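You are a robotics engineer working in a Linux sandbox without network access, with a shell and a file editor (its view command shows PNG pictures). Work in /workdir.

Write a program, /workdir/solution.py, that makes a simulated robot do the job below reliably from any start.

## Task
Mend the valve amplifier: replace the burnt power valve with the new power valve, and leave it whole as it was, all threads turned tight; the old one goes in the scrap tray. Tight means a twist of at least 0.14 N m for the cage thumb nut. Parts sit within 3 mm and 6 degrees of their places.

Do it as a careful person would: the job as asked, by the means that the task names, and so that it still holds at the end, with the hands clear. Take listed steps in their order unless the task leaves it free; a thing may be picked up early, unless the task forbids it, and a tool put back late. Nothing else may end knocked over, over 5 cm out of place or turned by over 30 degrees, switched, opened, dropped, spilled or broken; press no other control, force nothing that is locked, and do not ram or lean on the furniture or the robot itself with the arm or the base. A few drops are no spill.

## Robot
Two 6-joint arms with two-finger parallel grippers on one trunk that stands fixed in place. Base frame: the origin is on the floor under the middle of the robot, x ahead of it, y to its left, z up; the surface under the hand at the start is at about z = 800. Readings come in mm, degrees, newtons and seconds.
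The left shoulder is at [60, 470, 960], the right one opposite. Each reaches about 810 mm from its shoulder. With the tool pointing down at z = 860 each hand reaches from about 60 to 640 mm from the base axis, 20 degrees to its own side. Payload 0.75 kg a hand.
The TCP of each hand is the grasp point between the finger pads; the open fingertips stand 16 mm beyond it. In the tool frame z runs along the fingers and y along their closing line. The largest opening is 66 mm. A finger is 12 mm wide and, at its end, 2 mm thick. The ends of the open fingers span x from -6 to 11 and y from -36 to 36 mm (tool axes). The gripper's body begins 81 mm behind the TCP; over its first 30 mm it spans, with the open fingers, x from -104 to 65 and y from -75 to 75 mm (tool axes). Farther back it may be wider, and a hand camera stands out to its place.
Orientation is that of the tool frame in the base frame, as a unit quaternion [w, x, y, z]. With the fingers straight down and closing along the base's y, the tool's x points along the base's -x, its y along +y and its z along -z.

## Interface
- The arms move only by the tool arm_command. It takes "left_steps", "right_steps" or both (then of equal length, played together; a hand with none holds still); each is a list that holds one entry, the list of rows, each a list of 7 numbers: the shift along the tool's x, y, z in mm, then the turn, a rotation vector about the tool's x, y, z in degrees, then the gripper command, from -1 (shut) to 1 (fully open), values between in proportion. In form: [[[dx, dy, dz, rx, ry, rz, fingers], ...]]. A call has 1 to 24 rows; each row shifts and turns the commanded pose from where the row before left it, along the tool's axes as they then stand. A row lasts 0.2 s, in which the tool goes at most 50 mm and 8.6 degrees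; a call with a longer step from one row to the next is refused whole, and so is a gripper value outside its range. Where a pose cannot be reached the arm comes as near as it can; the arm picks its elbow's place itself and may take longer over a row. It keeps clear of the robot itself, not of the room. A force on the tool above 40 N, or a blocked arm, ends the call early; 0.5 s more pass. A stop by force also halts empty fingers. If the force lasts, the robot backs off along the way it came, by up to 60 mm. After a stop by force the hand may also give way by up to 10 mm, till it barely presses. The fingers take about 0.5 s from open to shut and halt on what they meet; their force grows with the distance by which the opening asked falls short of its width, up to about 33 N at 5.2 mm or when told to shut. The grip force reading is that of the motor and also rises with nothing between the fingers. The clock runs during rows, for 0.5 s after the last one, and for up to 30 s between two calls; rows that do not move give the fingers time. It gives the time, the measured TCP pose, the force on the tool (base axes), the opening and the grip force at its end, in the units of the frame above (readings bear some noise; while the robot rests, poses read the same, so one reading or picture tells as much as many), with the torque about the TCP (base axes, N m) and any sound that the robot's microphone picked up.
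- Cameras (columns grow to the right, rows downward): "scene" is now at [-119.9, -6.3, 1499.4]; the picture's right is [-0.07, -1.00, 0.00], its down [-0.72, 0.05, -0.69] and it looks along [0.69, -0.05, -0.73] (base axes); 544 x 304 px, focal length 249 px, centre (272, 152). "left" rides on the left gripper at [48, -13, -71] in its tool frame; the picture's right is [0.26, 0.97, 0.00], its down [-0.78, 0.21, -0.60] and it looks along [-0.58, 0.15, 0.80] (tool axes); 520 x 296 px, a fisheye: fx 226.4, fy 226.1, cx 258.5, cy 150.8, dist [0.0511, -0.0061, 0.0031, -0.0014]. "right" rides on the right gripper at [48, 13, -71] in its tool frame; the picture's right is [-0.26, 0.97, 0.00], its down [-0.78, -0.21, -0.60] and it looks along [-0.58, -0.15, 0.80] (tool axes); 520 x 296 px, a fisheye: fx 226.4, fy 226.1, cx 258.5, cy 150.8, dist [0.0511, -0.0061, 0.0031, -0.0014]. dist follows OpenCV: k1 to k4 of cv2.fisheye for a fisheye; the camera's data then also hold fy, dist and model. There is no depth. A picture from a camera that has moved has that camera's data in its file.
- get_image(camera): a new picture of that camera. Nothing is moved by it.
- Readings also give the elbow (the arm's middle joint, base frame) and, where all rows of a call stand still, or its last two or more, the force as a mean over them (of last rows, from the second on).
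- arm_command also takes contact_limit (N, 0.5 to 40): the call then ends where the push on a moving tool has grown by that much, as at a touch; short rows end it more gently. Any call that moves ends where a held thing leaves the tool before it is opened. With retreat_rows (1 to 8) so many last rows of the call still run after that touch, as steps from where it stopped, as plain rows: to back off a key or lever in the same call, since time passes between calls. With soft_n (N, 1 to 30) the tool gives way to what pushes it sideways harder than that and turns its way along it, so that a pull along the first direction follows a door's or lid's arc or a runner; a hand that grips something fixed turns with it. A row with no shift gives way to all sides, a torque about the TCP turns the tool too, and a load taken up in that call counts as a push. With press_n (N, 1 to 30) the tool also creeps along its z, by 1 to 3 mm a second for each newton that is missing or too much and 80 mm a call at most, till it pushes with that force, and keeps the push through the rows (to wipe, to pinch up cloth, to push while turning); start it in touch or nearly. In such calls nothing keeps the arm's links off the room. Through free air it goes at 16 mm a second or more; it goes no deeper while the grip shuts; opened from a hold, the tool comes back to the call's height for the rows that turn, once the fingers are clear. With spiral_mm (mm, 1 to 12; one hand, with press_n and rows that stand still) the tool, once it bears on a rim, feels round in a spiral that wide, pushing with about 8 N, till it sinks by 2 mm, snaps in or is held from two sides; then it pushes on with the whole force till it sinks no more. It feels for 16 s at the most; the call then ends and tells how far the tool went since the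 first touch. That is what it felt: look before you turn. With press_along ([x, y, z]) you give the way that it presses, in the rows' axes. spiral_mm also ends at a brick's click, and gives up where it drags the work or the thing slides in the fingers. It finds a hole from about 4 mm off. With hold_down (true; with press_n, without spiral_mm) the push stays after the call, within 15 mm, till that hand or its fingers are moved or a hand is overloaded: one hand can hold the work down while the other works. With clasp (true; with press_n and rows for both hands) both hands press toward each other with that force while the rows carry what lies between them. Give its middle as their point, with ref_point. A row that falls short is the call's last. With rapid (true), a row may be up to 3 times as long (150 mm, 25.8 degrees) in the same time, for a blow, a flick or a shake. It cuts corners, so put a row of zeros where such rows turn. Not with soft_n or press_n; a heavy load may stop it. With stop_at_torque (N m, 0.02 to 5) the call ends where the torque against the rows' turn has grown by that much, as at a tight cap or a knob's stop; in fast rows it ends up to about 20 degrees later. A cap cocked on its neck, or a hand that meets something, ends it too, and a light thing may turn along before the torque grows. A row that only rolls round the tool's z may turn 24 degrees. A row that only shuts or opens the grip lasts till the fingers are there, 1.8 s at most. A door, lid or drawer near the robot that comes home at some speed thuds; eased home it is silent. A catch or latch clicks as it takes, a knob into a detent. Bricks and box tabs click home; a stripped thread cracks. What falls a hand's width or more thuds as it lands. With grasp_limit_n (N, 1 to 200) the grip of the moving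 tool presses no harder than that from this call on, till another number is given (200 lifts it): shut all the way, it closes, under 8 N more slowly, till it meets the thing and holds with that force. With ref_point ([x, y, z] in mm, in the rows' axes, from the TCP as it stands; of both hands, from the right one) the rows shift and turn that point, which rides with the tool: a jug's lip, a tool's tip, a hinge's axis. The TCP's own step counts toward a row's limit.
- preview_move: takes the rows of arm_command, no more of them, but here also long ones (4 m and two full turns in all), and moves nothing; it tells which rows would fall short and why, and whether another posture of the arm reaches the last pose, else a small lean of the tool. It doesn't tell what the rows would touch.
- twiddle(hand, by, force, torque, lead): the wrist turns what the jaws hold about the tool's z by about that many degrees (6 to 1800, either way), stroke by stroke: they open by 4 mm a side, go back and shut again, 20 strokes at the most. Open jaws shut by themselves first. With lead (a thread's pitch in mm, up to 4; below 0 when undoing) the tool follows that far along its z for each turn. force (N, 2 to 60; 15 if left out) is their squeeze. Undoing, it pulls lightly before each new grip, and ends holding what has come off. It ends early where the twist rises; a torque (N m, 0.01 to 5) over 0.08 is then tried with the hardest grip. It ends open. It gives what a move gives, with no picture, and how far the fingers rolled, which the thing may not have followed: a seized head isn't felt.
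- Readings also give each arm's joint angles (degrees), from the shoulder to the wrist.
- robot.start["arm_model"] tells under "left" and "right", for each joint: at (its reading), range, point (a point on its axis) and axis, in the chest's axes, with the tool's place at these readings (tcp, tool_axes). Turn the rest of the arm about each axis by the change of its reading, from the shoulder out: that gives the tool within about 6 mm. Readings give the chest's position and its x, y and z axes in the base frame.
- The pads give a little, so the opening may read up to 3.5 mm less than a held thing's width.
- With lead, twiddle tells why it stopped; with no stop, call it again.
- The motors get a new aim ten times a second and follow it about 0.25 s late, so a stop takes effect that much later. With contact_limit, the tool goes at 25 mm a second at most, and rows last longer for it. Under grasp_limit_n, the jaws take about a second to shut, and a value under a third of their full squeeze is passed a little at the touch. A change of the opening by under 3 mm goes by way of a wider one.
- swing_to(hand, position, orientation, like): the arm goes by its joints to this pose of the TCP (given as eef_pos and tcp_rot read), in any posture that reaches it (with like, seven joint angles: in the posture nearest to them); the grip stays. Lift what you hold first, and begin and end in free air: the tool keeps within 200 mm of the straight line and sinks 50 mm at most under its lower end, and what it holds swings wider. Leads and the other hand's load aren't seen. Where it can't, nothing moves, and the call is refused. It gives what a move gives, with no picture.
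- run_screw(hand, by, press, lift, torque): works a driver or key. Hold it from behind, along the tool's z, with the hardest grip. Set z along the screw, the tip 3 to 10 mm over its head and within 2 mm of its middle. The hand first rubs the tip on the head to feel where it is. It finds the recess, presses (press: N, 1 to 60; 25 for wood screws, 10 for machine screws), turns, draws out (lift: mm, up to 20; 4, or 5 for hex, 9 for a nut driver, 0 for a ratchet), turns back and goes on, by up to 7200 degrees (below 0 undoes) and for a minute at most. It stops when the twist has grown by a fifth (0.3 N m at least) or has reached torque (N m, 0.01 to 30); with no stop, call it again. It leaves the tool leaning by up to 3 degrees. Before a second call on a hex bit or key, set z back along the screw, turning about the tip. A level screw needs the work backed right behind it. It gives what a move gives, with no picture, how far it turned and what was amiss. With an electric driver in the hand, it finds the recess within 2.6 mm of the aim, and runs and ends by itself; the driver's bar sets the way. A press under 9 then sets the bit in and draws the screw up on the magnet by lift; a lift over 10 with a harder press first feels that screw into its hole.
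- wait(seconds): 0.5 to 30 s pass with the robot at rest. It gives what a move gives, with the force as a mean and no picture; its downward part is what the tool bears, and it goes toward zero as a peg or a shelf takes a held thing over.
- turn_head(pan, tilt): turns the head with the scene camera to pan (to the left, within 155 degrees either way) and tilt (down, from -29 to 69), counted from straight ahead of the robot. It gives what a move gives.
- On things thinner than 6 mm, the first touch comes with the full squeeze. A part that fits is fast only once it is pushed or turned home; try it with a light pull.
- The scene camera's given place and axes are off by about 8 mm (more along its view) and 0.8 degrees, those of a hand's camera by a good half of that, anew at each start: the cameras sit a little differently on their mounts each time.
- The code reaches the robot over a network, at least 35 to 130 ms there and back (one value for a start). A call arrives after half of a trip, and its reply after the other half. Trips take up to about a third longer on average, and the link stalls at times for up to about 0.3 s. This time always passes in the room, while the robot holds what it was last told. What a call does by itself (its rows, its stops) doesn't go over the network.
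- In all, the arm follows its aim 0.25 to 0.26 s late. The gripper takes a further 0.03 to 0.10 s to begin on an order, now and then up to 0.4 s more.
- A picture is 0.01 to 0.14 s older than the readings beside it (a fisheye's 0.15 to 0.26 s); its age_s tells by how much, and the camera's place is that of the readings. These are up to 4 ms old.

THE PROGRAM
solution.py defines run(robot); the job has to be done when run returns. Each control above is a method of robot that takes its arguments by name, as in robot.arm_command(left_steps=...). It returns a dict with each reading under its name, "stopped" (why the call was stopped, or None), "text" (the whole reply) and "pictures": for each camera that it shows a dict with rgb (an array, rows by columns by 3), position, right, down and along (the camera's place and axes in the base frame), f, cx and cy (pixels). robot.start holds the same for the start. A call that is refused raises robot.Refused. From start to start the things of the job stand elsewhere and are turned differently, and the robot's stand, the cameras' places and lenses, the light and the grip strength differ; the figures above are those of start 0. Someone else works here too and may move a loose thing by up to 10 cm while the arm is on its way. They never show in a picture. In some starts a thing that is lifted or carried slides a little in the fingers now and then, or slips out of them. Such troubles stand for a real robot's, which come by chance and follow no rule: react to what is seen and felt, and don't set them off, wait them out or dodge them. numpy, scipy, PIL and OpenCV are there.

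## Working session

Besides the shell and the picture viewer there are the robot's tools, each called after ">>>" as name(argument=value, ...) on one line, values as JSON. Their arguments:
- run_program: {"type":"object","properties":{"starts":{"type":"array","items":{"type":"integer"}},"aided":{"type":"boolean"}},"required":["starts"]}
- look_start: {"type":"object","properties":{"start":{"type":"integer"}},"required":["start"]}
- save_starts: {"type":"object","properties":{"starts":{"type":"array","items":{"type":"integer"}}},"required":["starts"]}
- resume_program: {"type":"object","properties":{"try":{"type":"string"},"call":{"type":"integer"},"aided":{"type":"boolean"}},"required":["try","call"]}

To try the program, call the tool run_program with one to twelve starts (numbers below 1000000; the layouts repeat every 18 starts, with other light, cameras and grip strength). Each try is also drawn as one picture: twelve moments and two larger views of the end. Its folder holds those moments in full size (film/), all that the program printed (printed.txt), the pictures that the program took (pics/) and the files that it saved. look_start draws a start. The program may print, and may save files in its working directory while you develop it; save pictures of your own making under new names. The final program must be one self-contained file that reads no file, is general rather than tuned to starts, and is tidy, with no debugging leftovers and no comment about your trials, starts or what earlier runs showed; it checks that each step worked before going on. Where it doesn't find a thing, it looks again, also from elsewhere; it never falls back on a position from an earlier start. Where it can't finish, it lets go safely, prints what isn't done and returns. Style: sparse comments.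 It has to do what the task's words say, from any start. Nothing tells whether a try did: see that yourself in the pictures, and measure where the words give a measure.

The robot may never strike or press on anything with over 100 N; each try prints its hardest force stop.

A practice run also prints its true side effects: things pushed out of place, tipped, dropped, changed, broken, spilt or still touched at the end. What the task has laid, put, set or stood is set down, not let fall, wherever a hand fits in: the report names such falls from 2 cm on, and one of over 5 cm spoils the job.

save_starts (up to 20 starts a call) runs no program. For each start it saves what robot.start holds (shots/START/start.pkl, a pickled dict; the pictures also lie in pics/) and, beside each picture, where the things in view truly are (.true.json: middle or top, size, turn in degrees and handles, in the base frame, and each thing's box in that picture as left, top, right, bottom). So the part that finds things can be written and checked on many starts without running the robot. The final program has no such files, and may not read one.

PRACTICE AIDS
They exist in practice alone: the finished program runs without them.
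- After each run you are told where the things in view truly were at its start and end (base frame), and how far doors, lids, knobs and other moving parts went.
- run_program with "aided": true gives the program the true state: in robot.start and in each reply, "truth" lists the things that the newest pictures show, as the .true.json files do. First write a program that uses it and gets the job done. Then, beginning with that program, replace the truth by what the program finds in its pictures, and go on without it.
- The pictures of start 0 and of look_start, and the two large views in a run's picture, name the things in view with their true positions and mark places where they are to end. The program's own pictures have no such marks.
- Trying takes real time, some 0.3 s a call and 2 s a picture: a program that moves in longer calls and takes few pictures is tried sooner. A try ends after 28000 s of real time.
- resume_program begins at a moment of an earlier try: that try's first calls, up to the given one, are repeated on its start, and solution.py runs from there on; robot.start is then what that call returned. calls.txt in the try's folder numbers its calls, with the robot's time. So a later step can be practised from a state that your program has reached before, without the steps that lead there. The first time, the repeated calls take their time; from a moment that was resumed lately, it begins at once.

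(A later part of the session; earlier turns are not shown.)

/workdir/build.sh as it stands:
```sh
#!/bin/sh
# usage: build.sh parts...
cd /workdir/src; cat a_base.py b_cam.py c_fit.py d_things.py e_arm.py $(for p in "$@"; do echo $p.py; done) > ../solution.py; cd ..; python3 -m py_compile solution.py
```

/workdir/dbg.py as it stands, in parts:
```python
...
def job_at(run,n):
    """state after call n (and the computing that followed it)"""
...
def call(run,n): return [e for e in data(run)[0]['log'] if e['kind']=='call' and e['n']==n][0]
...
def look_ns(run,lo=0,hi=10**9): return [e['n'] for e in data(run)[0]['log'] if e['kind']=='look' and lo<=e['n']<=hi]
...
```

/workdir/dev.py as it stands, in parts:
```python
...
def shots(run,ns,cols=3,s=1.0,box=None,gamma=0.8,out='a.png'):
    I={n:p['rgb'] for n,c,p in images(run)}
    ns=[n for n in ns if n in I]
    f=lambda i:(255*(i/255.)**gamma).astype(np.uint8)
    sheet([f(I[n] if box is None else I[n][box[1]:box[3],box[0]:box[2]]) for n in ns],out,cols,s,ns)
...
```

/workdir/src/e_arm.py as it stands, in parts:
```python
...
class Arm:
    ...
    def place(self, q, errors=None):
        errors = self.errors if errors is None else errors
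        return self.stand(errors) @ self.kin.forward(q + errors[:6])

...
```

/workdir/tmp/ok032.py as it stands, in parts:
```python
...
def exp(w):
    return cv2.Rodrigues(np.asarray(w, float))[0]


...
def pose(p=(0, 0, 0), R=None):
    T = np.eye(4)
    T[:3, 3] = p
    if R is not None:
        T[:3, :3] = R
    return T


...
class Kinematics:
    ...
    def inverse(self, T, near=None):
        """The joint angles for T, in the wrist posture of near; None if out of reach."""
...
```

```bash
cd /workdir && export OMP_NUM_THREADS=1 && rm -f resume.json && ./build.sh f_bench g_hands h_job x_log && sed -i 's/Pool(2)/Pool(1)/' plantest.py && time python3 plantest.py 2>&1 | cut -c1-220
```

```text
0 [355.  80.] cage l-0@84/1.4 [  5. 180.] old r70@55/0.8 new r50@56/0.5 back l-0@84/0.6 17s
1 [405. 180.] cage l-0@84/1.5 [  5. 180.] old r50@56/1.0 new l70@57/1.1 back l-0@84/0.5 18s
2 [355.  30.] cage r-15@83/0.9 [   0. -440.] old r60@56/1.0 new r80@54/1.0 back r-15@83/1.1 19s
3 [405. 130.] cage l-0@84/1.4 [  5. 180.] old r50@56/1.0 new l70@55/0.7 back l-0@84/0.6 13s
4 [355.  80.] cage r-30@82/1.0 [   0. -440.] old r50@56/1.1 new l70@55/0.7 back r-30@82/0.9 12s
5 [405. -20.] cage r-15@83/0.9 [   0. -440.] old r60@56/0.9 new l50@56/0.8 back r-15@83/0.8 14s
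6 [355.  80.] cage l-0@84/1.4 [  5. 180.] old r50@56/1.1 new r40@57/0.5 back l-0@84/0.6 15s
7 [355.  80.] cage l-0@84/1.4 [  5. 180.] old r50@56/1.0 new r40@57/0.5 back l-0@84/0.6 19s
8 [355.  80.] cage l-0@84/1.4 [  5. 180.] old r50@56/1.1 new r80@55/0.9 back l-0@84/0.6 17s
9 [355. 180.] cage l-0@84/1.4 [  5. 180.] old r50@56/1.1 new l70@49/0.7 back l-0@84/0.5 23s
10 [405.  30.] cage r-30@82/1.0 [   0. -440.] old r60@56/1.0 new r50@56/0.5 back r-30@82/0.8 16s
11 [355.  80.] cage l-0@84/1.4 [  5. 180.] old r50@56/1.1 new l70@55/1.0 back l-0@84/0.6 23s
12 [455. 180.] cage l-0@84/1.4 [  5. 180.] old r60@48/0.9 new NONE back l-0@84/0.6 36s
13 [355.  80.] cage l-0@84/1.4 [  5. 180.] old r50@56/1.1 new r40@57/0.5 back l-0@84/0.6 18s
14 [355.  30.] cage r-15@83/0.9 [   0. -440.] old r60@56/1.0 new r80@55/0.8 back r-15@83/1.0 22s
15 [405.  30.] cage r-30@82/1.0 [   0. -440.] old r60@56/1.0 new l70@55/1.0 back r-30@82/0.8 18s
16 [355.  30.] cage r-15@83/0.9 [   0. -440.] old r60@56/1.0 new r50@56/0.5 back r-15@83/1.1 15s
17 [355. -20.] cage r-15@83/0.9 [   0. -440.] old r50@56/1.1 new r90@45/1.0 back r-15@83/0.7 17s
real	5m39.489s
user	5m39.077s
sys	0m0.296s
```

>>> run_program(starts=[552,559,579,603,629,635,656,677,698,706,720,750])

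```text
start 552: the program ran to its end; ended at 1743 s after 739 calls; force stops 0; side effects: none; picture: runs/045_start552/film.png
truly, at the start (base frame, mm): valve cage middle [455.0, 180.0, 900.0], turned -90.0 degrees; power valve middle [455.0, 207.0, 895.0], turned -90.0 degrees; power valve middle [674.0, -59.0, 815.0], turned -9.0 degrees; cage thumb nut middle [455.0, 268.0, 864.0], turned -90.0 degrees; burnt power valve middle [455.0, 153.0, 895.0], turned -90.0 degrees; scrap tray top [427.0, -31.0, 813.0], turned 47.0 degrees; scrap tray middle [427.0, -31.0, 821.0], turned 47.0 degrees; valve amplifier middle [475.0, 180.0, 854.0], turned -90.0 degrees; amplifier service board middle [460.0, 180.0, 812.0], turned -90.0 degrees; pick punch lever middle [653.0, -150.0, 880.0], turned to -0.0 degrees (shut 0.0, open 10.0); guitar bridge middle [630.0, 75.0, 806.0], turned -90.0 degrees; plastic card middle [640.0, -40.0, 801.0], turned -89.0 degrees; pickup bobbin middle [625.0, 190.0, 807.0], turned -87.0 degrees; cell tester middle [650.0, 330.0, 814.0], turned -90.0 degrees
truly, at the end (base frame, mm): valve cage middle [452.0, 180.0, 900.0], turned -89.0 degrees; power valve middle [451.0, 207.0, 895.0], turned -89.0 degrees; power valve middle [452.0, 153.0, 895.0], turned -41.0 degrees; cage thumb nut middle [451.0, 268.0, 864.0], turned -73.0 degrees; cage thumb nut middle [452.0, 92.0, 864.0], turned -120.0 degrees; burnt power valve middle [428.0, -25.0, 827.0], turned 121.0 degrees; scrap tray top [427.0, -31.0, 813.0], turned 47.0 degrees; valve amplifier middle [471.0, 180.0, 854.0], turned -89.0 degrees
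truly, parts that move: pick punch lever turns from 0 (shut) to 10 (open) degrees: -0 at the start, -0 to -0 on the way, -0 at the end; cell tester test button slides from 0 (shut) to 3 (open) mm: -0 at the start, -0 to -0 on the way, -0 at the end; top spares drawers spares drawer slides from 0 (shut) to 328 (open) mm: 0 at the start, 0 to 0 on the way, 0 at the end; ultrasonic cleaner start button slides from 0 (shut) to 3 (open) mm: -0 at the start, -0 to -0 on the way, -0 at the end
trouble: the new valve needs another grip

start 559: the program ran to its end; ended at 1491 s after 631 calls; force stops 0; side effects: none; picture: runs/045_start559/film.png
truly, at the start (base frame, mm): valve cage middle [405.0, 180.0, 900.0], turned -90.0 degrees; power valve middle [405.0, 207.0, 895.0], turned -90.0 degrees; power valve middle [326.0, 260.0, 824.0], turned -135.0 degrees; cage thumb nut middle [405.0, 268.0, 864.0], turned -90.0 degrees; cage thumb nut middle [405.0, 92.0, 864.0], turned -90.0 degrees; burnt power valve middle [405.0, 153.0, 895.0], turned -90.0 degrees; scrap tray top [370.0, -20.0, 813.0], turned -90.0 degrees; felt polishing pad middle [600.0, -280.0, 820.0], turned -90.0 degrees; ukulele middle [780.0, -460.0, 831.0], turned -90.0 degrees; valve amplifier middle [425.0, 180.0, 854.0], turned -90.0 degrees; amplifier service board middle [410.0, 180.0, 812.0], turned -90.0 degrees; amplifier leaflet middle [414.0, 687.0, 933.0], turned -92.0 degrees; jack plug middle [568.0, 450.0, 807.0], turned -90.0 degrees; ukulele c string middle [768.0, -454.0, 860.0], slid to -0.0 (shut 0.0, open 2.0); pick punch lever middle [603.0, -150.0, 880.0], turned to -0.0 degrees (shut 0.0, open 10.0); ukulele g string middle [768.0, -442.0, 860.0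], slid to -0.0 (shut 0.0, open 2.0)
truly, at the end (base frame, mm): valve cage middle [403.0, 178.0, 900.0], turned -88.0 degrees; power valve middle [402.0, 206.0, 895.0], turned -88.0 degrees; power valve middle [403.0, 152.0, 895.0], turned 127.0 degrees; cage thumb nut middle [400.0, 267.0, 864.0], turned -63.0 degrees; cage thumb nut middle [405.0, 91.0, 864.0], turned -26.0 degrees; burnt power valve middle [368.0, -22.0, 828.0], turned 0.0 degrees; scrap tray top [371.0, -20.0, 813.0], turned -90.0 degrees; valve amplifier middle [422.0, 180.0, 854.0], turned -88.0 degrees; amplifier service board middle [411.0, 180.0, 812.0], turned -90.0 degrees; amplifier leaflet middle [414.0, 687.0, 933.0], turned -92.0 degrees
truly, parts that move: ukulele c string slides from 0 (shut) to 2 (open) mm: -0 at the start, -0 to -0 on the way, -0 at the end; pick punch lever turns from 0 (shut) to 10 (open) degrees: -0 at the start, -0 to -0 on the way, -0 at the end; ukulele g string slides from 0 (shut) to 2 (open) mm: -0 at the start, -0 to -0 on the way, -0 at the end; cell tester test button slides from 0 (shut) to 3 (open) mm: -0 at the start, -0 to -0 on the way, -0 at the end
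trouble: the cage is not where it was

start 579: the program ran to its end; ended at 1505 s after 667 calls; force stops 0; side effects: none; picture: runs/045_start579/film.png
truly, at the start (base frame, mm): valve cage middle [405.0, 130.0, 900.0], turned -90.0 degrees; power valve middle [405.0, 157.0, 895.0], turned -90.0 degrees; power valve middle [325.0, 37.0, 824.0], turned -171.0 degrees; cage thumb nut middle [405.0, 218.0, 864.0], turned -90.0 degrees; cage thumb nut middle [405.0, 42.0, 864.0], turned -90.0 degrees; burnt power valve middle [405.0, 103.0, 895.0], turned -90.0 degrees; scrap tray top [370.0, -70.0, 813.0], turned -90.0 degrees; scrap tray middle [370.0, -70.0, 821.0], turned -90.0 degrees; valve amplifier middle [425.0, 130.0, 854.0], turned -90.0 degrees; amplifier service board middle [410.0, 130.0, 812.0], turned -90.0 degrees; pickup bobbin middle [575.0, 140.0, 807.0], turned -87.0 degrees; cell tester middle [600.0, 280.0, 814.0], turned -90.0 degrees; pick punch lever middle [603.0, -200.0, 880.0], turned to -0.0 degrees (shut 0.0, open 10.0); guitar bridge middle [580.0, 25.0, 806.0], turned -90.0 degrees; plastic card middle [590.0, -90.0, 801.0], turned -89.0 degrees; jack plug middle [568.0, 400.0, 807.0], turned -90.0 degrees
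truly, at the end (base frame, mm): valve cage middle [404.0, 130.0, 900.0], turned -91.0 degrees; power valve middle [404.0, 157.0, 895.0], turned -91.0 degrees; power valve middle [403.0, 103.0, 895.0], turned 107.0 degrees; cage thumb nut middle [406.0, 218.0, 864.0], turned 90.0 degrees; cage thumb nut middle [401.0, 42.0, 864.0], turned -67.0 degrees; burnt power valve middle [378.0, -69.0, 827.0], turned -179.0 degrees; scrap tray top [371.0, -70.0, 813.0], turned -90.0 degrees; amplifier leaflet middle [417.0, 642.0, 933.0], turned -92.0 degrees; valve amplifier middle [424.0, 130.0, 854.0], turned -91.0 degrees; amplifier service board middle [411.0, 130.0, 812.0], turned -90.0 degrees
truly, parts that move: pick punch lever turns from 0 (shut) to 10 (open) degrees: -0 at the start, -0 to -0 on the way, -0 at the end; cell tester test button slides from 0 (shut) to 3 (open) mm: -0 at the start, -0 to -0 on the way, -0 at the end

start 603: the program ran to its end; ended at 1467 s after 647 calls; force stops 0; side effects: none; picture: runs/045_start603/film.png
truly, at the start (base frame, mm): valve cage middle [355.0, 180.0, 900.0], turned -90.0 degrees; power valve middle [355.0, 207.0, 895.0], turned -90.0 degrees; power valve middle [521.0, 14.0, 815.0], turned 27.0 degrees; cage thumb nut middle [355.0, 268.0, 864.0], turned -90.0 degrees; cage thumb nut middle [355.0, 92.0, 864.0], turned -90.0 degrees; burnt power valve middle [355.0, 153.0, 895.0], turned -90.0 degrees; scrap tray top [320.0, -20.0, 813.0], turned -90.0 degrees; scrap tray middle [320.0, -20.0, 821.0], turned -90.0 degrees; valve amplifier middle [375.0, 180.0, 854.0], turned -90.0 degrees; pick punch lever middle [553.0, -150.0, 880.0], turned to -0.0 degrees (shut 0.0, open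 10.0); amplifier service board middle [360.0, 180.0, 812.0], turned -90.0 degrees; plastic card middle [540.0, -40.0, 801.0], turned -89.0 degrees; guitar bridge middle [530.0, 75.0, 806.0], turned -90.0 degrees; brass slide middle [600.0, 75.0, 825.0], turned -90.0 degrees; pickup bobbin middle [525.0, 190.0, 807.0], turned -87.0 degrees; plastic card middle [605.0, -40.0, 801.0], turned -91.0 degrees
truly, at the end (base frame, mm): valve cage middle [353.0, 180.0, 900.0], turned -89.0 degrees; power valve middle [352.0, 207.0, 895.0], turned -89.0 degrees; power valve middle [353.0, 153.0, 895.0], turned -44.0 degrees; cage thumb nut middle [351.0, 268.0, 864.0], turned 6.0 degrees; cage thumb nut middle [355.0, 92.0, 864.0], turned -108.0 degrees; burnt power valve middle [324.0, -21.0, 828.0], turned 0.0 degrees; scrap tray top [320.0, -20.0, 813.0], turned -90.0 degrees; valve amplifier middle [373.0, 180.0, 854.0], turned -89.0 degrees; amplifier service board middle [361.0, 180.0, 812.0], turned -90.0 degrees; amplifier leaflet middle [370.0, 708.0, 933.0], turned -91.0 degrees; jack plug middle [518.0, 450.0, 807.0], turned -90.0 degrees
truly, parts that move: pick punch lever turns from 0 (shut) to 10 (open) degrees: -0 at the start, -0 to -0 on the way, -0 at the end; cell tester test button slides from 0 (shut) to 3 (open) mm: -0 at the start, -0 to -0 on the way, -0 at the end
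trouble: the left hand was stopped: stopped in row 7 (left hand): the held thing left the tool; the commanded pose is now the measured one

start 629: the program ran to its end; ended at 2108 s after 838 calls; force stops 0; side effects: none; picture: runs/045_start629/film.png
truly, at the start (base frame, mm): valve cage middle [355.0, -20.0, 900.0], turned -90.0 degrees; power valve middle [355.0, 7.0, 895.0], turned -90.0 degrees; power valve middle [460.0, -193.0, 824.0], turned -19.0 degrees; cage thumb nut middle [355.0, 68.0, 864.0], turned -90.0 degrees; cage thumb nut middle [355.0, -108.0, 864.0], turned -90.0 degrees; burnt power valve middle [355.0, -47.0, 895.0], turned -90.0 degrees; scrap tray top [321.0, -205.0, 813.0], turned 97.0 degrees; valve amplifier middle [375.0, -20.0, 854.0], turned -90.0 degrees; amplifier service board middle [360.0, -20.0, 812.0], turned -90.0 degrees; scrap tray middle [321.0, -205.0, 821.0], turned 97.0 degrees; pickup bobbin middle [525.0, -10.0, 807.0], turned -87.0 degrees; cell tester middle [550.0, 130.0, 814.0], turned -90.0 degrees; pick punch lever middle [553.0, -350.0, 880.0], turned to -0.0 degrees (shut 0.0, open 10.0); guitar bridge middle [530.0, -125.0, 806.0], turned -90.0 degrees; plastic card middle [540.0, -240.0, 801.0], turned -89.0 degrees; pickup bobbin middle [575.0, -10.0, 807.0], turned -88.0 degrees
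truly, at the end (base frame, mm): valve cage middle [356.0, -19.0, 900.0], turned -91.0 degrees; power valve middle [356.0, 8.0, 895.0], turned -91.0 degrees; power valve middle [355.0, -46.0, 895.0], turned 110.0 degrees; cage thumb nut middle [357.0, 69.0, 864.0], turned -106.0 degrees; cage thumb nut middle [355.0, -107.0, 864.0], turned -25.0 degrees; burnt power valve middle [323.0, -201.0, 828.0], turned -172.0 degrees; scrap tray top [322.0, -205.0, 813.0], turned 97.0 degrees; amplifier leaflet middle [355.0, 493.0, 933.0], turned -90.0 degrees; scrap tray middle [322.0, -205.0, 821.0], turned 97.0 degrees; pick punch lever middle [553.0, -350.0, 880.0], turned to -0.0 degrees (shut 0.0, open 10.0); jack plug middle [518.0, 385.0, 807.0], turned -90.0 degrees
truly, parts that move: pick punch lever turns from 0 (shut) to 10 (open) degrees: -0 at the start, -0 to -0 on the way, -0 at the end; cell tester test button slides from 0 (shut) to 3 (open) mm: -0 at the start, -0 to -0 on the way, -0 at the end; ultrasonic cleaner power switch turns from -7 (shut) to 7 (open) degrees: -7 at the start, -7 to -7 on the way, -7 at the end
trouble: the new valve has moved
trouble: the cage is not where it was
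trouble: the cage is not where it was

start 635: the program ran to its end; ended at 1534 s after 661 calls; force stops 0; side effects: none; picture: runs/045_start635/film.png
truly, at the start (base frame, mm): valve cage middle [405.0, -20.0, 900.0], turned -90.0 degrees; power valve middle [405.0, 7.0, 895.0], turned -90.0 degrees; power valve middle [316.0, 11.0, 824.0], turned -171.0 degrees; cage thumb nut middle [405.0, 68.0, 864.0], turned -90.0 degrees; cage thumb nut middle [405.0, -108.0, 864.0], turned -90.0 degrees; burnt power valve middle [405.0, -47.0, 895.0], turned -90.0 degrees; scrap tray top [370.0, -220.0, 813.0], turned -90.0 degrees; valve amplifier middle [425.0, -20.0, 854.0], turned -90.0 degrees; scrap tray middle [370.0, -220.0, 821.0], turned -90.0 degrees; amplifier service board middle [410.0, -20.0, 812.0], turned -90.0 degrees; pick punch lever middle [603.0, -350.0, 880.0], turned to -0.0 degrees (shut 0.0, open 10.0); pickup bobbin middle [575.0, -10.0, 807.0], turned -87.0 degrees; cell tester middle [600.0, 130.0, 814.0], turned -90.0 degrees; plastic card middle [590.0, -240.0, 801.0], turned -89.0 degrees; guitar bridge middle [580.0, -125.0, 806.0], turned -90.0 degrees; jack plug middle [568.0, 250.0, 807.0], turned -90.0 degrees
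truly, at the end (base frame, mm): valve cage middle [402.0, -19.0, 900.0], turned -91.0 degrees; power valve middle [401.0, 7.0, 895.0], turned -90.0 degrees; power valve middle [401.0, -47.0, 895.0], turned 101.0 degrees; cage thumb nut middle [402.0, 68.0, 864.0], turned 21.0 degrees; burnt power valve middle [368.0, -218.0, 828.0], turned 180.0 degrees; scrap tray top [371.0, -220.0, 813.0], turned -90.0 degrees; amplifier leaflet middle [408.0, 503.0, 933.0], turned -86.0 degrees; scrap tray middle [371.0, -220.0, 821.0], turned -90.0 degrees
truly, parts that move: pick punch lever turns from 0 (shut) to 10 (open) degrees: -0 at the start, -0 to -0 on the way, -0 at the end; cell tester test button slides from 0 (shut) to 3 (open) mm: -0 at the start, -0 to -0 on the way, -0 at the end; ultrasonic cleaner power switch turns from -7 (shut) to 7 (open) degrees: -7 at the start, -7 to -7 on the way, -7 at the end; top spares drawers spares drawer slides from 0 (shut) to 328 (open) mm: 0 at the start, 0 to 0 on the way, 0 at the end

start 656: the program ran to its end; ended at 1619 s after 743 calls; force stops 0; side effects: none; picture: runs/045_start656/film.png
truly, at the start (base frame, mm): valve cage middle [355.0, 80.0, 900.0], turned -90.0 degrees; power valve middle [355.0, 107.0, 895.0], turned -90.0 degrees; power valve middle [492.0, -74.0, 819.0], turned 72.0 degrees; cage thumb nut middle [355.0, 168.0, 864.0], turned -90.0 degrees; cage thumb nut middle [355.0, -8.0, 864.0], turned -90.0 degrees; burnt power valve middle [355.0, 53.0, 895.0], turned -90.0 degrees; scrap tray top [320.0, -120.0, 813.0], turned -90.0 degrees; valve amplifier middle [375.0, 80.0, 854.0], turned -90.0 degrees; scrap tray middle [320.0, -120.0, 821.0], turned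 -90.0 degrees; amplifier service board middle [360.0, 80.0, 812.0], turned -90.0 degrees; pickup bobbin middle [525.0, 90.0, 807.0], turned -87.0 degrees; cell tester middle [550.0, 230.0, 814.0], turned -90.0 degrees; pickup bobbin middle [575.0, 90.0, 807.0], turned -88.0 degrees; jack plug middle [518.0, 350.0, 807.0], turned -90.0 degrees; guitar bridge middle [530.0, -25.0, 806.0], turned -90.0 degrees; pick punch lever middle [553.0, -250.0, 880.0], turned to -0.0 degrees (shut 0.0, open 10.0)
truly, at the end (base frame, mm): valve cage middle [355.0, 80.0, 900.0], turned -90.0 degrees; power valve middle [355.0, 106.0, 895.0], turned -91.0 degrees; power valve middle [354.0, 52.0, 895.0], turned -141.0 degrees; cage thumb nut middle [355.0, 167.0, 864.0], turned -114.0 degrees; cage thumb nut middle [354.0, -9.0, 864.0], turned -137.0 degrees; burnt power valve middle [322.0, -118.0, 828.0], turned -179.0 degrees; scrap tray top [320.0, -120.0, 813.0], turned -90.0 degrees; amplifier leaflet middle [348.0, 609.0, 933.0], turned -88.0 degrees; scrap tray middle [320.0, -120.0, 821.0], turned -90.0 degrees; pick punch lever middle [553.0, -250.0, 880.0], turned to -0.0 degrees (shut 0.0, open 10.0); valve amplifier middle [374.0, 79.0, 854.0], turned -91.0 degrees; jack plug middle [518.0, 390.0, 807.0], turned -90.0 degrees; jack plug middle [518.0, 350.0, 807.0], turned -90.0 degrees
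truly, parts that move: pick punch lever turns from 0 (shut) to 10 (open) degrees: -0 at the start, -0 to -0 on the way, -0 at the end; cell tester test button slides from 0 (shut) to 3 (open) mm: -0 at the start, -0 to -0 on the way, -0 at the end
trouble: the new valve has moved
trouble: the new valve needs another grip
trouble: the cage is not where it was
trouble: the cage needs another grip

start 677: the program ran to its end; ended at 1431 s after 621 calls; force stops 0; side effects: none; picture: runs/045_start677/film.png
truly, at the start (base frame, mm): valve cage middle [355.0, 80.0, 900.0], turned -90.0 degrees; power valve middle [355.0, 107.0, 895.0], turned -90.0 degrees; power valve middle [267.0, 84.0, 823.0], turned -97.0 degrees; cage thumb nut middle [355.0, 168.0, 864.0], turned -90.0 degrees; cage thumb nut middle [355.0, -8.0, 864.0], turned -90.0 degrees; burnt power valve middle [355.0, 53.0, 895.0], turned -90.0 degrees; scrap tray top [320.0, -120.0, 813.0], turned -90.0 degrees; scrap tray middle [320.0, -120.0, 821.0], turned -90.0 degrees; valve amplifier middle [375.0, 80.0, 854.0], turned -90.0 degrees; pick punch lever middle [553.0, -250.0, 880.0], turned to -0.0 degrees (shut 0.0, open 10.0); amplifier service board middle [360.0, 80.0, 812.0], turned -90.0 degrees; plastic card middle [540.0, -140.0, 801.0], turned -89.0 degrees; guitar bridge middle [530.0, -25.0, 806.0], turned -90.0 degrees; brass slide middle [600.0, -25.0, 825.0], turned -90.0 degrees; plastic card middle [605.0, -140.0, 801.0], turned -91.0 degrees; pickup bobbin middle [525.0, 90.0, 807.0], turned -87.0 degrees
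truly, at the end (base frame, mm): valve cage middle [352.0, 80.0, 900.0], turned -91.0 degrees; power valve middle [352.0, 106.0, 895.0], turned -91.0 degrees; power valve middle [351.0, 52.0, 895.0], turned -170.0 degrees; cage thumb nut middle [350.0, -9.0, 864.0], turned -50.0 degrees; burnt power valve middle [325.0, -118.0, 828.0], turned -178.0 degrees; scrap tray top [320.0, -120.0, 813.0], turned -90.0 degrees; amplifier leaflet middle [363.0, 613.0, 933.0], turned -88.0 degrees; scrap tray middle [320.0, -120.0, 821.0], turned -90.0 degrees; pick punch lever middle [553.0, -250.0, 880.0], turned to -0.0 degrees (shut 0.0, open 10.0); valve amplifier middle [372.0, 79.0, 854.0], turned -91.0 degrees
truly, parts that move: pick punch lever turns from 0 (shut) to 10 (open) degrees: -0 at the start, -0 to -0 on the way, -0 at the end; cell tester test button slides from 0 (shut) to 3 (open) mm: -0 at the start, -0 to -0 on the way, -0 at the end; ultrasonic cleaner start button slides from 0 (shut) to 3 (open) mm: -0 at the start, -0 to -0 on the way, -0 at the end
trouble: the left hand was stopped: stopped in row 9 (left hand): the held thing left the tool; the commanded pose is now the measured one
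trouble: the left hand was stopped: stopped in row 8 (left hand): the held thing left the tool; the commanded pose is now the measured one
Giving up, as the thumb nut can't be found. Not done: screw a thumb nut on tight; draw the hands clear.

start 698: the program ran to its end; ended at 1416 s after 590 calls; force stops 0; side effects: none; picture: runs/045_start698/film.png
truly, at the start (base frame, mm): valve cage middle [355.0, 30.0, 900.0], turned -90.0 degrees; power valve middle [355.0, 57.0, 895.0], turned -90.0 degrees; power valve middle [271.0, -18.0, 824.0], turned 16.0 degrees; cage thumb nut middle [355.0, 118.0, 864.0], turned -90.0 degrees; cage thumb nut middle [355.0, -58.0, 864.0], turned -90.0 degrees; burnt power valve middle [355.0, 3.0, 895.0], turned -90.0 degrees; scrap tray top [320.0, -170.0, 813.0], turned -90.0 degrees; valve amplifier middle [375.0, 30.0, 854.0], turned -90.0 degrees; amplifier service board middle [360.0, 30.0, 812.0], turned -90.0 degrees; scrap tray middle [320.0, -170.0, 821.0], turned -90.0 degrees; pick punch lever middle [553.0, -300.0, 880.0], turned to -0.0 degrees (shut 0.0, open 10.0); pickup bobbin middle [525.0, 40.0, 807.0], turned -87.0 degrees; plastic card middle [540.0, -190.0, 801.0], turned -89.0 degrees; guitar bridge middle [530.0, -75.0, 806.0], turned -90.0 degrees; cell tester middle [550.0, 180.0, 814.0], turned -90.0 degrees; pickup bobbin middle [575.0, 40.0, 807.0], turned -88.0 degrees
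truly, at the end (base frame, mm): valve cage middle [354.0, 31.0, 900.0], turned -90.0 degrees; power valve middle [354.0, 57.0, 895.0], turned -90.0 degrees; power valve middle [354.0, 3.0, 895.0], turned 60.0 degrees; cage thumb nut middle [354.0, 118.0, 864.0], turned -46.0 degrees; cage thumb nut middle [354.0, -58.0, 864.0], turned -78.0 degrees; burnt power valve middle [328.0, -167.0, 827.0], turned 179.0 degrees; scrap tray top [320.0, -170.0, 813.0], turned -90.0 degrees; amplifier leaflet middle [361.0, 566.0, 933.0], turned -88.0 degrees; scrap tray middle [320.0, -170.0, 821.0], turned -90.0 degrees; pick punch lever middle [553.0, -300.0, 880.0], turned to -0.0 degrees (shut 0.0, open 10.0); jack plug middle [518.0, 340.0, 807.0], turned -90.0 degrees
truly, parts that move: pick punch lever turns from 0 (shut) to 10 (open) degrees: -0 at the start, -0 to -0 on the way, -0 at the end; cell tester test button slides from 0 (shut) to 3 (open) mm: -0 at the start, -0 to -0 on the way, -0 at the end

start 706: the program ran to its end; ended at 1433 s after 606 calls; force stops 0; side effects: none; picture: runs/045_start706/film.png
truly, at the start (base frame, mm): valve cage middle [355.0, 80.0, 900.0], turned -90.0 degrees; power valve middle [355.0, 107.0, 895.0], turned -90.0 degrees; power valve middle [330.0, 229.0, 824.0], turned 81.0 degrees; cage thumb nut middle [355.0, 168.0, 864.0], turned -90.0 degrees; cage thumb nut middle [355.0, -8.0, 864.0], turned -90.0 degrees; burnt power valve middle [355.0, 53.0, 895.0], turned -90.0 degrees; scrap tray top [381.0, -160.0, 813.0], turned 7.0 degrees; scrap tray middle [381.0, -160.0, 821.0], turned 7.0 degrees; valve amplifier middle [375.0, 80.0, 854.0], turned -90.0 degrees; amplifier service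 board middle [360.0, 80.0, 812.0], turned -90.0 degrees; pick punch lever middle [553.0, -250.0, 880.0], turned to -0.0 degrees (shut 0.0, open 10.0); guitar bridge middle [530.0, -25.0, 806.0], turned -90.0 degrees; plastic card middle [540.0, -140.0, 801.0], turned -89.0 degrees; brass slide middle [600.0, -25.0, 825.0], turned -90.0 degrees; pickup bobbin middle [525.0, 90.0, 807.0], turned -87.0 degrees; cell tester middle [550.0, 230.0, 814.0], turned -90.0 degrees
truly, at the end (base frame, mm): valve cage middle [354.0, 81.0, 900.0], turned -90.0 degrees; power valve middle [353.0, 107.0, 895.0], turned -90.0 degrees; power valve middle [353.0, 53.0, 895.0], turned 115.0 degrees; cage thumb nut middle [353.0, 168.0, 864.0], turned -109.0 degrees; cage thumb nut middle [352.0, -8.0, 864.0], turned -93.0 degrees; burnt power valve middle [383.0, -155.0, 828.0], turned 94.0 degrees; scrap tray top [381.0, -158.0, 813.0], turned 6.0 degrees; amplifier leaflet middle [356.0, 602.0, 933.0], turned -89.0 degrees; scrap tray middle [381.0, -158.0, 821.0], turned 6.0 degrees; pick punch lever middle [553.0, -250.0, 880.0], turned to -0.0 degrees (shut 0.0, open 10.0); valve amplifier middle [373.0, 80.0, 854.0], turned -90.0 degrees; jack plug middle [518.0, 390.0, 807.0], turned -90.0 degrees; jack plug middle [518.0, 350.0, 807.0], turned -90.0 degrees
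truly, parts that move: pick punch lever turns from 0 (shut) to 10 (open) degrees: -0 at the start, -0 to -0 on the way, -0 at the end; cell tester test button slides from 0 (shut) to 3 (open) mm: -0 at the start, -0 to -0 on the way, -0 at the end; ukulele g string slides from 0 (shut) to 2 (open) mm: -0 at the start, -0 to -0 on the way, -0 at the end

start 720: the program ran to its end; ended at 1510 s after 658 calls; force stops 0; side effects: none; picture: runs/045_start720/film.png
truly, at the start (base frame, mm): valve cage middle [355.0, 80.0, 900.0], turned -90.0 degrees; power valve middle [355.0, 107.0, 895.0], turned -90.0 degrees; power valve middle [490.0, -143.0, 839.0], turned 159.0 degrees; cage thumb nut middle [355.0, 168.0, 864.0], turned -90.0 degrees; cage thumb nut middle [355.0, -8.0, 864.0], turned -90.0 degrees; burnt power valve middle [355.0, 53.0, 895.0], turned -90.0 degrees; scrap tray top [352.0, -142.0, 813.0], turned 121.0 degrees; scrap tray middle [352.0, -142.0, 821.0], turned 121.0 degrees; valve amplifier middle [375.0, 80.0, 854.0], turned -90.0 degrees; amplifier service board middle [360.0, 80.0, 812.0], turned -90.0 degrees; guitar bridge middle [530.0, -25.0, 806.0], turned -90.0 degrees; pick punch lever middle [553.0, -250.0, 880.0], turned to -0.0 degrees (shut 0.0, open 10.0); plastic card middle [540.0, -140.0, 801.0], turned -89.0 degrees; brass slide middle [600.0, -25.0, 825.0], turned -90.0 degrees; pickup bobbin middle [525.0, 90.0, 807.0], turned -87.0 degrees; cell tester middle [550.0, 230.0, 814.0], turned -90.0 degrees
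truly, at the end (base frame, mm): valve cage middle [352.0, 80.0, 900.0], turned -89.0 degrees; power valve middle [351.0, 106.0, 895.0], turned -89.0 degrees; power valve middle [352.0, 52.0, 895.0], turned -177.0 degrees; cage thumb nut middle [350.0, 167.0, 864.0], turned -15.0 degrees; cage thumb nut middle [353.0, -9.0, 864.0], turned -109.0 degrees; burnt power valve middle [357.0, -140.0, 827.0], turned -153.0 degrees; scrap tray top [352.0, -142.0, 813.0], turned 120.0 degrees; amplifier leaflet middle [360.0, 581.0, 933.0], turned -92.0 degrees; scrap tray middle [352.0, -142.0, 821.0], turned 120.0 degrees; valve amplifier middle [372.0, 80.0, 854.0], turned -89.0 degrees; pick punch lever middle [553.0, -250.0, 880.0], turned to -0.0 degrees (shut 0.0, open 10.0); jack plug middle [518.0, 390.0, 807.0], turned -90.0 degrees; jack plug middle [518.0, 350.0, 807.0], turned -90.0 degrees
truly, parts that move: pick punch lever turns from 0 (shut) to 10 (open) degrees: -0 at the start, -0 to -0 on the way, -0 at the end; cell tester test button slides from 0 (shut) to 3 (open) mm: -0 at the start, -0 to -0 on the way, -0 at the end; ukulele g string slides from 0 (shut) to 2 (open) mm: -0 at the start, -0 to -0 on the way, -0 at the end

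start 750: the program ran to its end; ended at 1695 s after 714 calls; force stops 0; side effects: none; picture: runs/045_start750/film.png
truly, at the start (base frame, mm): valve cage middle [455.0, 180.0, 900.0], turned -90.0 degrees; power valve middle [455.0, 207.0, 895.0], turned -90.0 degrees; power valve middle [674.0, -59.0, 815.0], turned -9.0 degrees; cage thumb nut middle [455.0, 268.0, 864.0], turned -90.0 degrees; cage thumb nut middle [455.0, 92.0, 864.0], turned -90.0 degrees; burnt power valve middle [455.0, 153.0, 895.0], turned -90.0 degrees; scrap tray top [427.0, -31.0, 813.0], turned 47.0 degrees; scrap tray middle [427.0, -31.0, 821.0], turned 47.0 degrees; valve amplifier middle [475.0, 180.0, 854.0], turned -90.0 degrees; amplifier service board middle [460.0, 180.0, 812.0], turned -90.0 degrees; pick punch lever middle [653.0, -150.0, 880.0], turned to -0.0 degrees (shut 0.0, open 10.0); plastic card middle [640.0, -40.0, 801.0], turned -89.0 degrees; guitar bridge middle [630.0, 75.0, 806.0], turned -90.0 degrees
truly, at the end (base frame, mm): valve cage middle [453.0, 179.0, 900.0], turned -89.0 degrees; power valve middle [452.0, 206.0, 895.0], turned -89.0 degrees; power valve middle [453.0, 152.0, 895.0], turned -86.0 degrees; cage thumb nut middle [451.0, 267.0, 864.0], turned -77.0 degrees; cage thumb nut middle [454.0, 91.0, 864.0], turned -70.0 degrees; burnt power valve middle [425.0, -28.0, 827.0], turned 160.0 degrees; scrap tray top [430.0, -32.0, 813.0], turned 48.0 degrees; valve amplifier middle [472.0, 179.0, 854.0], turned -89.0 degrees
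truly, parts that move: pick punch lever turns from 0 (shut) to 10 (open) degrees: -0 at the start, -0 to -0 on the way, -0 at the end; cell tester test button slides from 0 (shut) to 3 (open) mm: -0 at the start, -0 to -0 on the way, -0 at the end; top spares drawers spares drawer slides from 0 (shut) to 328 (open) mm: 0 at the start, 0 to 0 on the way, 0 at the end; ultrasonic cleaner start button slides from 0 (shut) to 3 (open) mm: -0 at the start, -0 to -0 on the way, -0 at the end
trouble: the new valve has moved
trouble: the new valve needs another grip
```

```bash
cd /workdir; n(){ grep -v ' look ' runs/$1/notes.txt | sed 's/  */ /g' | cut -c1-190; }; n 045_start677 | grep -n -B7 -A22 STOPPED | cut -d- -f2- | head -90
```

```text
 [351] check(new valve ) -> None T=T[ -0.89 -27.05 855.49]/[ 0. -0. 90.2] fit 33 0.52 slid 0.55 [1.89 0. ]
== [351] t=837 step 9 put the cage back
 [351] plan(cage amplifier) -> (left T[ 0. -3.3 84. ]/[127.3 127.3 0. ] T[ 5.14 179.75 808.37]/[-0. 0. 89.6] 1.00) T=T[ 5.14 179.75 808.37]/[-0. 0. 89.6]
 [355] check(cage ) -> None T=T[ 5.23 179.9 808.44]/[-0. 0. 89.6] fit 271 0.72 slid 0.72 [0.2 0.04]
 [359] check(cage 1.50) -> None T=T[ 5.2 179.8 808.57]/[-0. 0. 89.6] fit 280 0.6 slid 0.58 [0.09 0.06]
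 [361] close(cage left) -> None held=T[ 0.02 -3.99 83.84]/[127. 127.6 -0.2] F [-0.2 0.2 0.4] o 51.2
 [364] check_held(cage) -> held=T[-0.04 -3.93 83.63]/[126.9 127.5 -0.3] F [-1.1 -0.5 -2.6] o 51.2 fit 247 0.54 slid 0.56 [0.29 0.12]
95: [365] STOPPED stopped in row 9 (left hand): the held thing left the tool; the commanded pose is now the measured one
 [365] put !! Trouble('the left hand was stopped: stopped in row 9 (left hand): the held thing left the tool; the commanded pose is now the measured one')
 [368] recover() -> None
== [368] t=870 step 9 put the cage back
 [375] confirm(cage) -> True T=T[ 15.66 166.17 808.33]/[-0. 0. 86.2]
 [375] find(cage) -> None T=T[ 15.66 166.17 808.33]/[-0. 0. 86.2]
 [375] plan(cage amplifier) -> (left T[ 0. -3.3 84. ]/[127.3 127.3 0. ] T[ 15.66 166.17 808.33]/[-0. 0. 86.2] 1.00) T=T[ 15.66 166.17 808.33]/[-0. 0. 86.2]
 [377] check(cage ) -> None T=T[ 15.89 166.31 808.38]/[-0. 0. 86.2] fit 258 0.67 slid 0.64 [0.08 0.09]
 [380] check(cage 1.50) -> None T=T[ 15.92 166.21 808.5 ]/[-0. 0. 86.1] fit 267 0.58 slid 0.56 [0.11 0.12]
 [382] close(cage left) -> None held=T[ 0.01 -3.28 83.72]/[127.1 127.3 0.1] F [ 1.5 -0.5 -0.4] o 51.2
 [385] check_held(cage) -> held=T[-0.11 -3.23 83.62]/[127.1 127.3 -0.1] F [-0.7 0.9 -2. ] o 51.2 fit 270 0.59 slid 0.57 [0.09 0.07]
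 [387] check_held(cage) -> held=T[-0.1 -3.21 83.61]/[127.1 127.2 -0.1] F [ 0.5 -1.1 -0.9] o 51.2 fit 275 0.63 slid 0.63 [0.01 0.05]
 [389] check_held(cage) -> held=T[-0.14 -3.19 83.58]/[127.1 127.2 -0.1] F [-0.4 2.2 -1.3] o 51.2 fit 184 0.53 slid 0.53 [0.04 0.04]
 [400] lower(cage 13.20) -> 0.59 held=T[-0.14 -3.19 83.58]/[127.1 127.2 -0.1] F [-1.9 4.1 6.5] o 51.2
 [400] goes_in(cage 9.20) -> True held=T[-0.14 -3.19 83.58]/[127.1 127.2 -0.1]
 [401] put(cage amplifier 9.20) -> left T=T[ -1.26 0.25 852.7 ]/[0. 0. 0.2]
 [403] check(cage ) -> None T=T[ -0.27 -0.01 852.75]/[-0. 0. 0.4] fit 138 0.49 slid 0.49 [0.11 0.01]
== [403] t=940 step 10 screw a thumb nut on tight
 [403] plan(thumb nut amplifier) -> (right T[ 0. 0. 21.6]/[ 0. 180. 0.] T[ 35.41 -87.36 852.7 ]/[-0. 0. 90.2] 1.00) T=T[ 35.41 -87.36 852.7 ]/[-0. 0. 90.2]
 [408] check(thumb nut ) -> None T=T[ 34.81 -87.5 852.71]/[-0. 0. 90.2] fit 23 0.79 slid 0.93 [0.32 0. ]
 [415] check(thumb nut 1.50) -> None T=T[ 34.92 -87.58 852.72]/[ 0. 0. 90.2] fit 37 1.0 slid 0.97 [0.2 0. ]
 [420] close(thumb nut right) -> None held=T[ 0.43 0. 22.85]/[ -0.1 179.9 0.1] F [-1.3 -1.7 -0.7] o 20.5
 [423] check_held(thumb nut) -> held=T[ 0.3 0.03 22.79]/[ -0.1 179.9 0.1] F [-3.3 -4.8 -2.1] o 20.5 fit 27 0.79 slid 0.85 [0.86 0.04]
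-
 [527] centre_on(thumb nut right 0) -> 0.23 T=T[ -5.12 -88.56 856.93]/[-0. -0. 89.3]
== [528] t=1200 step 11 screw a thumb nut on tight
 [528] plan(thumb nut amplifier) -> (left T[ 0. 0. 21.6]/[ 0. 180. 0.] T[ 34.23 86.12 852.7 ]/[ 0. 0. -90.7] 1.00) T=T[ 34.23 86.12 852.7 ]/[ 0. 0. -90.7]
 [533] check(thumb nut ) -> None T=T[ 35.83 85.4 852.71]/[ 0. 0. -90.9] fit 26 0.87 slid 0.9 [0.09 0. ]
 [536] check(thumb nut 1.50) -> None T=T[ 35.63 85.69 852.71]/[ 0. 0. -91.1] fit 37 0.9 slid 0.93 [0.2 0. ]
 [542] close(thumb nut left) -> None held=T[-0.4 -0. 22.6]/[ -0.5 179.9 0.1] F [ 0.5 -0.1 -0.5] o 20.3
 [545] check_held(thumb nut) -> held=T[-0.49 -0.05 22.52]/[ -0.5 180. 0.1] F [-1.2 0.7 -0.9] o 20.3 fit 34 0.97 slid 0.97 [1.38 0.22]
137: [546] STOPPED stopped in row 8 (left hand): the held thing left the tool; the commanded pose is now the measured one
 [546] put !! Trouble('the left hand was stopped: stopped in row 8 (left hand): the held thing left the tool; the commanded pose is now the measured one')
 [547] SOUND thud, thud
 [549] recover() -> None
== [549] t=1236 step 11 screw a thumb nut on tight
 [618] find !! Lost("the thumb nut can't be found")
 [620] recover() -> None
calls 621 cpu 105.96534611 clock 1431.2
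```

View /workdir/runs/045_start677/film.png

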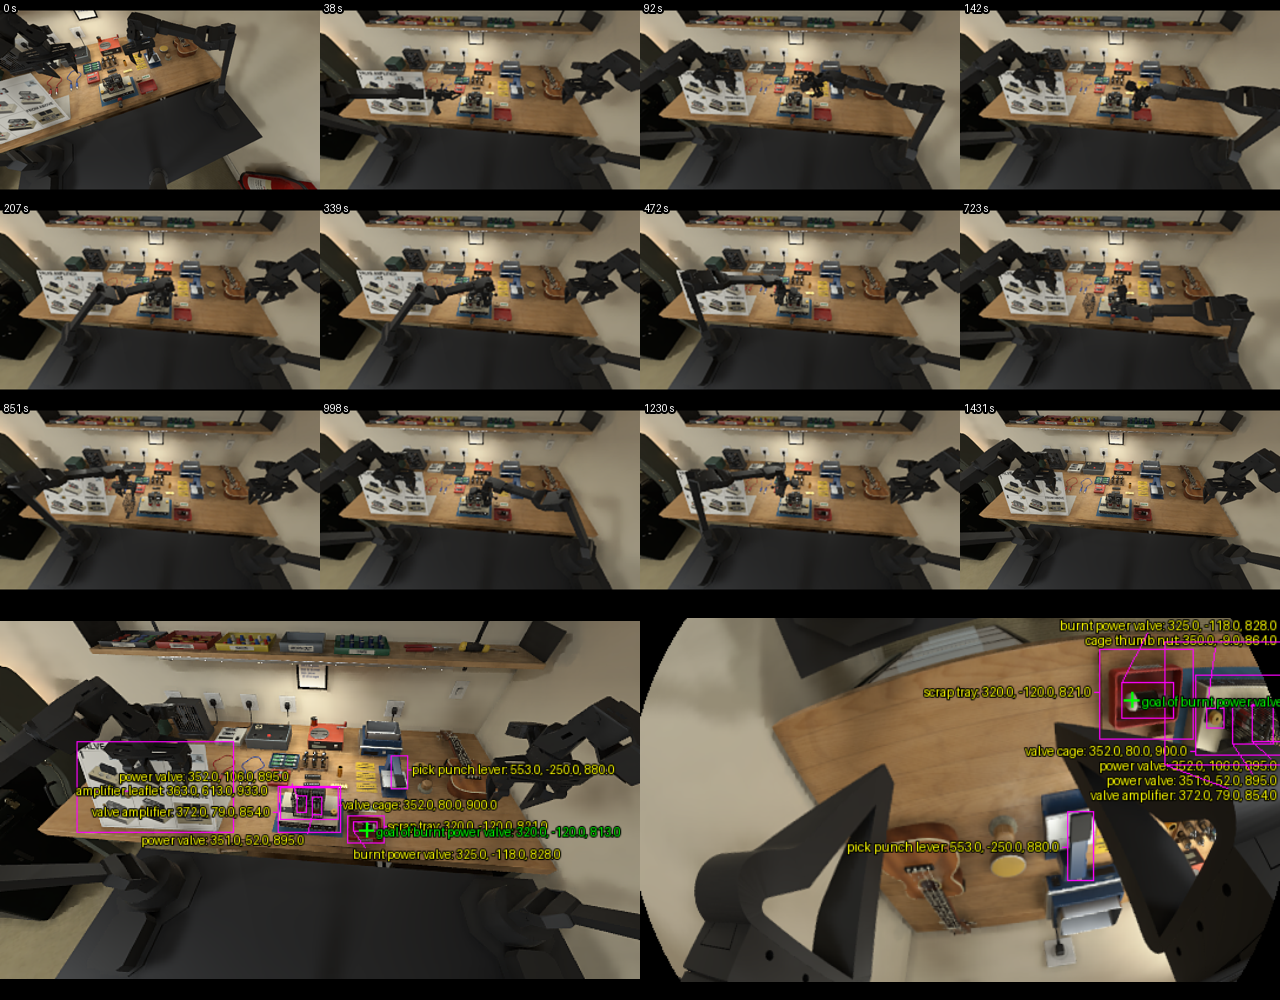

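```bash
cd /workdir && export OMP_NUM_THREADS=1 && cat > t_path.py <<'E'
from dbg import *
def path(run,n):
    e=call(run,n); j=job_at(run,n-1)
    for a in j.arms:
        rows=e['kw'].get(a.side+'_steps')
        if not rows: continue
        T=a.command; q=a.q; th=[t for t in j.things if t.arm is a]; o=[]
        for r in rows[0]:
            T=T@pose(r[:3],exp(np.radians(r[3:6]))); q=a.kin.inverse(T,q); P=a.place(q+a.sag)
            o.append((P@th[0].held if th else P)[:3,3].round().astype(int).tolist())
        print(n,a.side,th and th[0].name,round(e['r']['clock'],1),o,e['r'].get('stopped'))
if __name__=='__main__':
    for n in sys.argv[2:]: path(sys.argv[1],int(n))
E
python3 t_path.py 045_start677 362 363 365 543 544 546; grep -n STOPPED runs/045_start603/notes.txt; python3 - <<'E'
from dbg import *
run='045_start677'
print(call(run,546)['r']['text'][:900]); print(call(run,547)['r']['text'][:300])
shots(run,[545]+look_ns(run,549,620)[:14],3,1.0)
E
```

```text
362 left cage 861.2 [[8, 178, 815], [8, 178, 817], [8, 178, 820], [8, 178, 823], [8, 178, 825], [8, 178, 826], [8, 178, 826]] None
363 left cage 862.9 [[8, 179, 823], [8, 179, 827], [8, 179, 830], [8, 179, 830], [8, 179, 830], [5, 181, 824]] None
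365 left cage 867.0 [[7, 179, 833], [13, 173, 852], [19, 163, 875], [23, 151, 892], [25, 140, 895], [27, 128, 909], [28, 116, 921], [29, 105, 933], [28, 93, 944], [27, 81, 955], [25, 70, 965], [23, 59, 973], [19, 48, 981], [15, 37, 988], [11, 26, 993], [6, 15, 995], [1, 5, 990], [-2, -1, 970], [-2, -2, 951], [-2, -2, 943], [-2, -2, 943], [-2, -2, 943], [-1, 0, 948]] stopped in row 9 (left hand): the held thing left the tool; the commanded pose is now the measured one
543 left thumb nut 1227.9 [[38, 84, 863], [38, 84, 866], [38, 84, 869], [38, 84, 872], [38, 84, 874], [38, 84, 875], [38, 84, 875]] None
544 left thumb nut 1230.1 [[38, 84, 877], [38, 84, 884], [38, 84, 894], [38, 84, 901], [38, 84, 904], [38, 84, 904], [38, 84, 904], [36, 86, 894]] None
546 left thumb nut 1232.8 [[32, 84, 900], [23, 85, 901], [10, 85, 902], [1, 86, 903], [-2, 86, 903], [-2, 86, 903], [-2, 86, 903], [-1, 88, 896]] stopped in row 8 (left hand): the held thing left the tool; the commanded pose is now the measured one
199:  [525] STOPPED stopped in row 7 (left hand): the held thing left the tool; the commanded pose is now the measured one
clock: 1232.8
left_eef_pos: [352.5, 169.1, 921.1]
left_tcp_rot: [-0.004, 0.71, 0.704, -0.023]
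left_wrist_force: [-0.4, -0.8, -0.2]
left_torque: [0.03, 0.05, -0.01]
left_opening: 0.0
left_grip_force: 26.0
left_joint angles: [44.6, 16.5, 0.0, 95.1, 2.8, 69.0, -47.1]
left_elbow: [161.0, 370.1, 1231.3]
right_eef_pos: [210.1, -372.3, 1129.1]
right_tcp_rot: [0.012, 0.0, 1.0, 0.009]
right_wrist_force: [-0.1, -0.3, 0.3]
right_torque: [-0.02, 0.02, 0.03]
right_opening: 27.3
right_grip_force: 0.2
right_joint angles: [33.0, -33.3, 0.0, 106.8, 0.1, 104.8, 33.0]
right_elbow: [-36.0, -532.1, 1244.2]
left joints allow a turn about the tool's z of: [120.0, -220.0]
chest position: [0.2, -0.0, 960.0]
chest axes: [[1.0, 0.0, 0.0], [0.0, 1.0, 0.0], [0.0, 0.0, 1.0]]
head pan, tilt: [4.9, 50.1]
stopped in row 8 (left hand): the held thing left the tool; the commanded pose is now the measured one
clock: 1233.9
left_eef_pos: [352.5, 169.1, 921.1]
left_tcp_rot: [-0.004, 0.71, 0.704, -0.023]
left_wrist_force: [-0.2, -1.0, 0.1]
left_mean force: [0.21, -0.26, 0.1]
left_torque: [0.01, 0.04, -0.01]
left_opening: 0.0
left_grip_force: 25.6
left_joint angles: [44.6, 16.5, 0.0, 95.1, 2.8, 69.0, -47.1]
```

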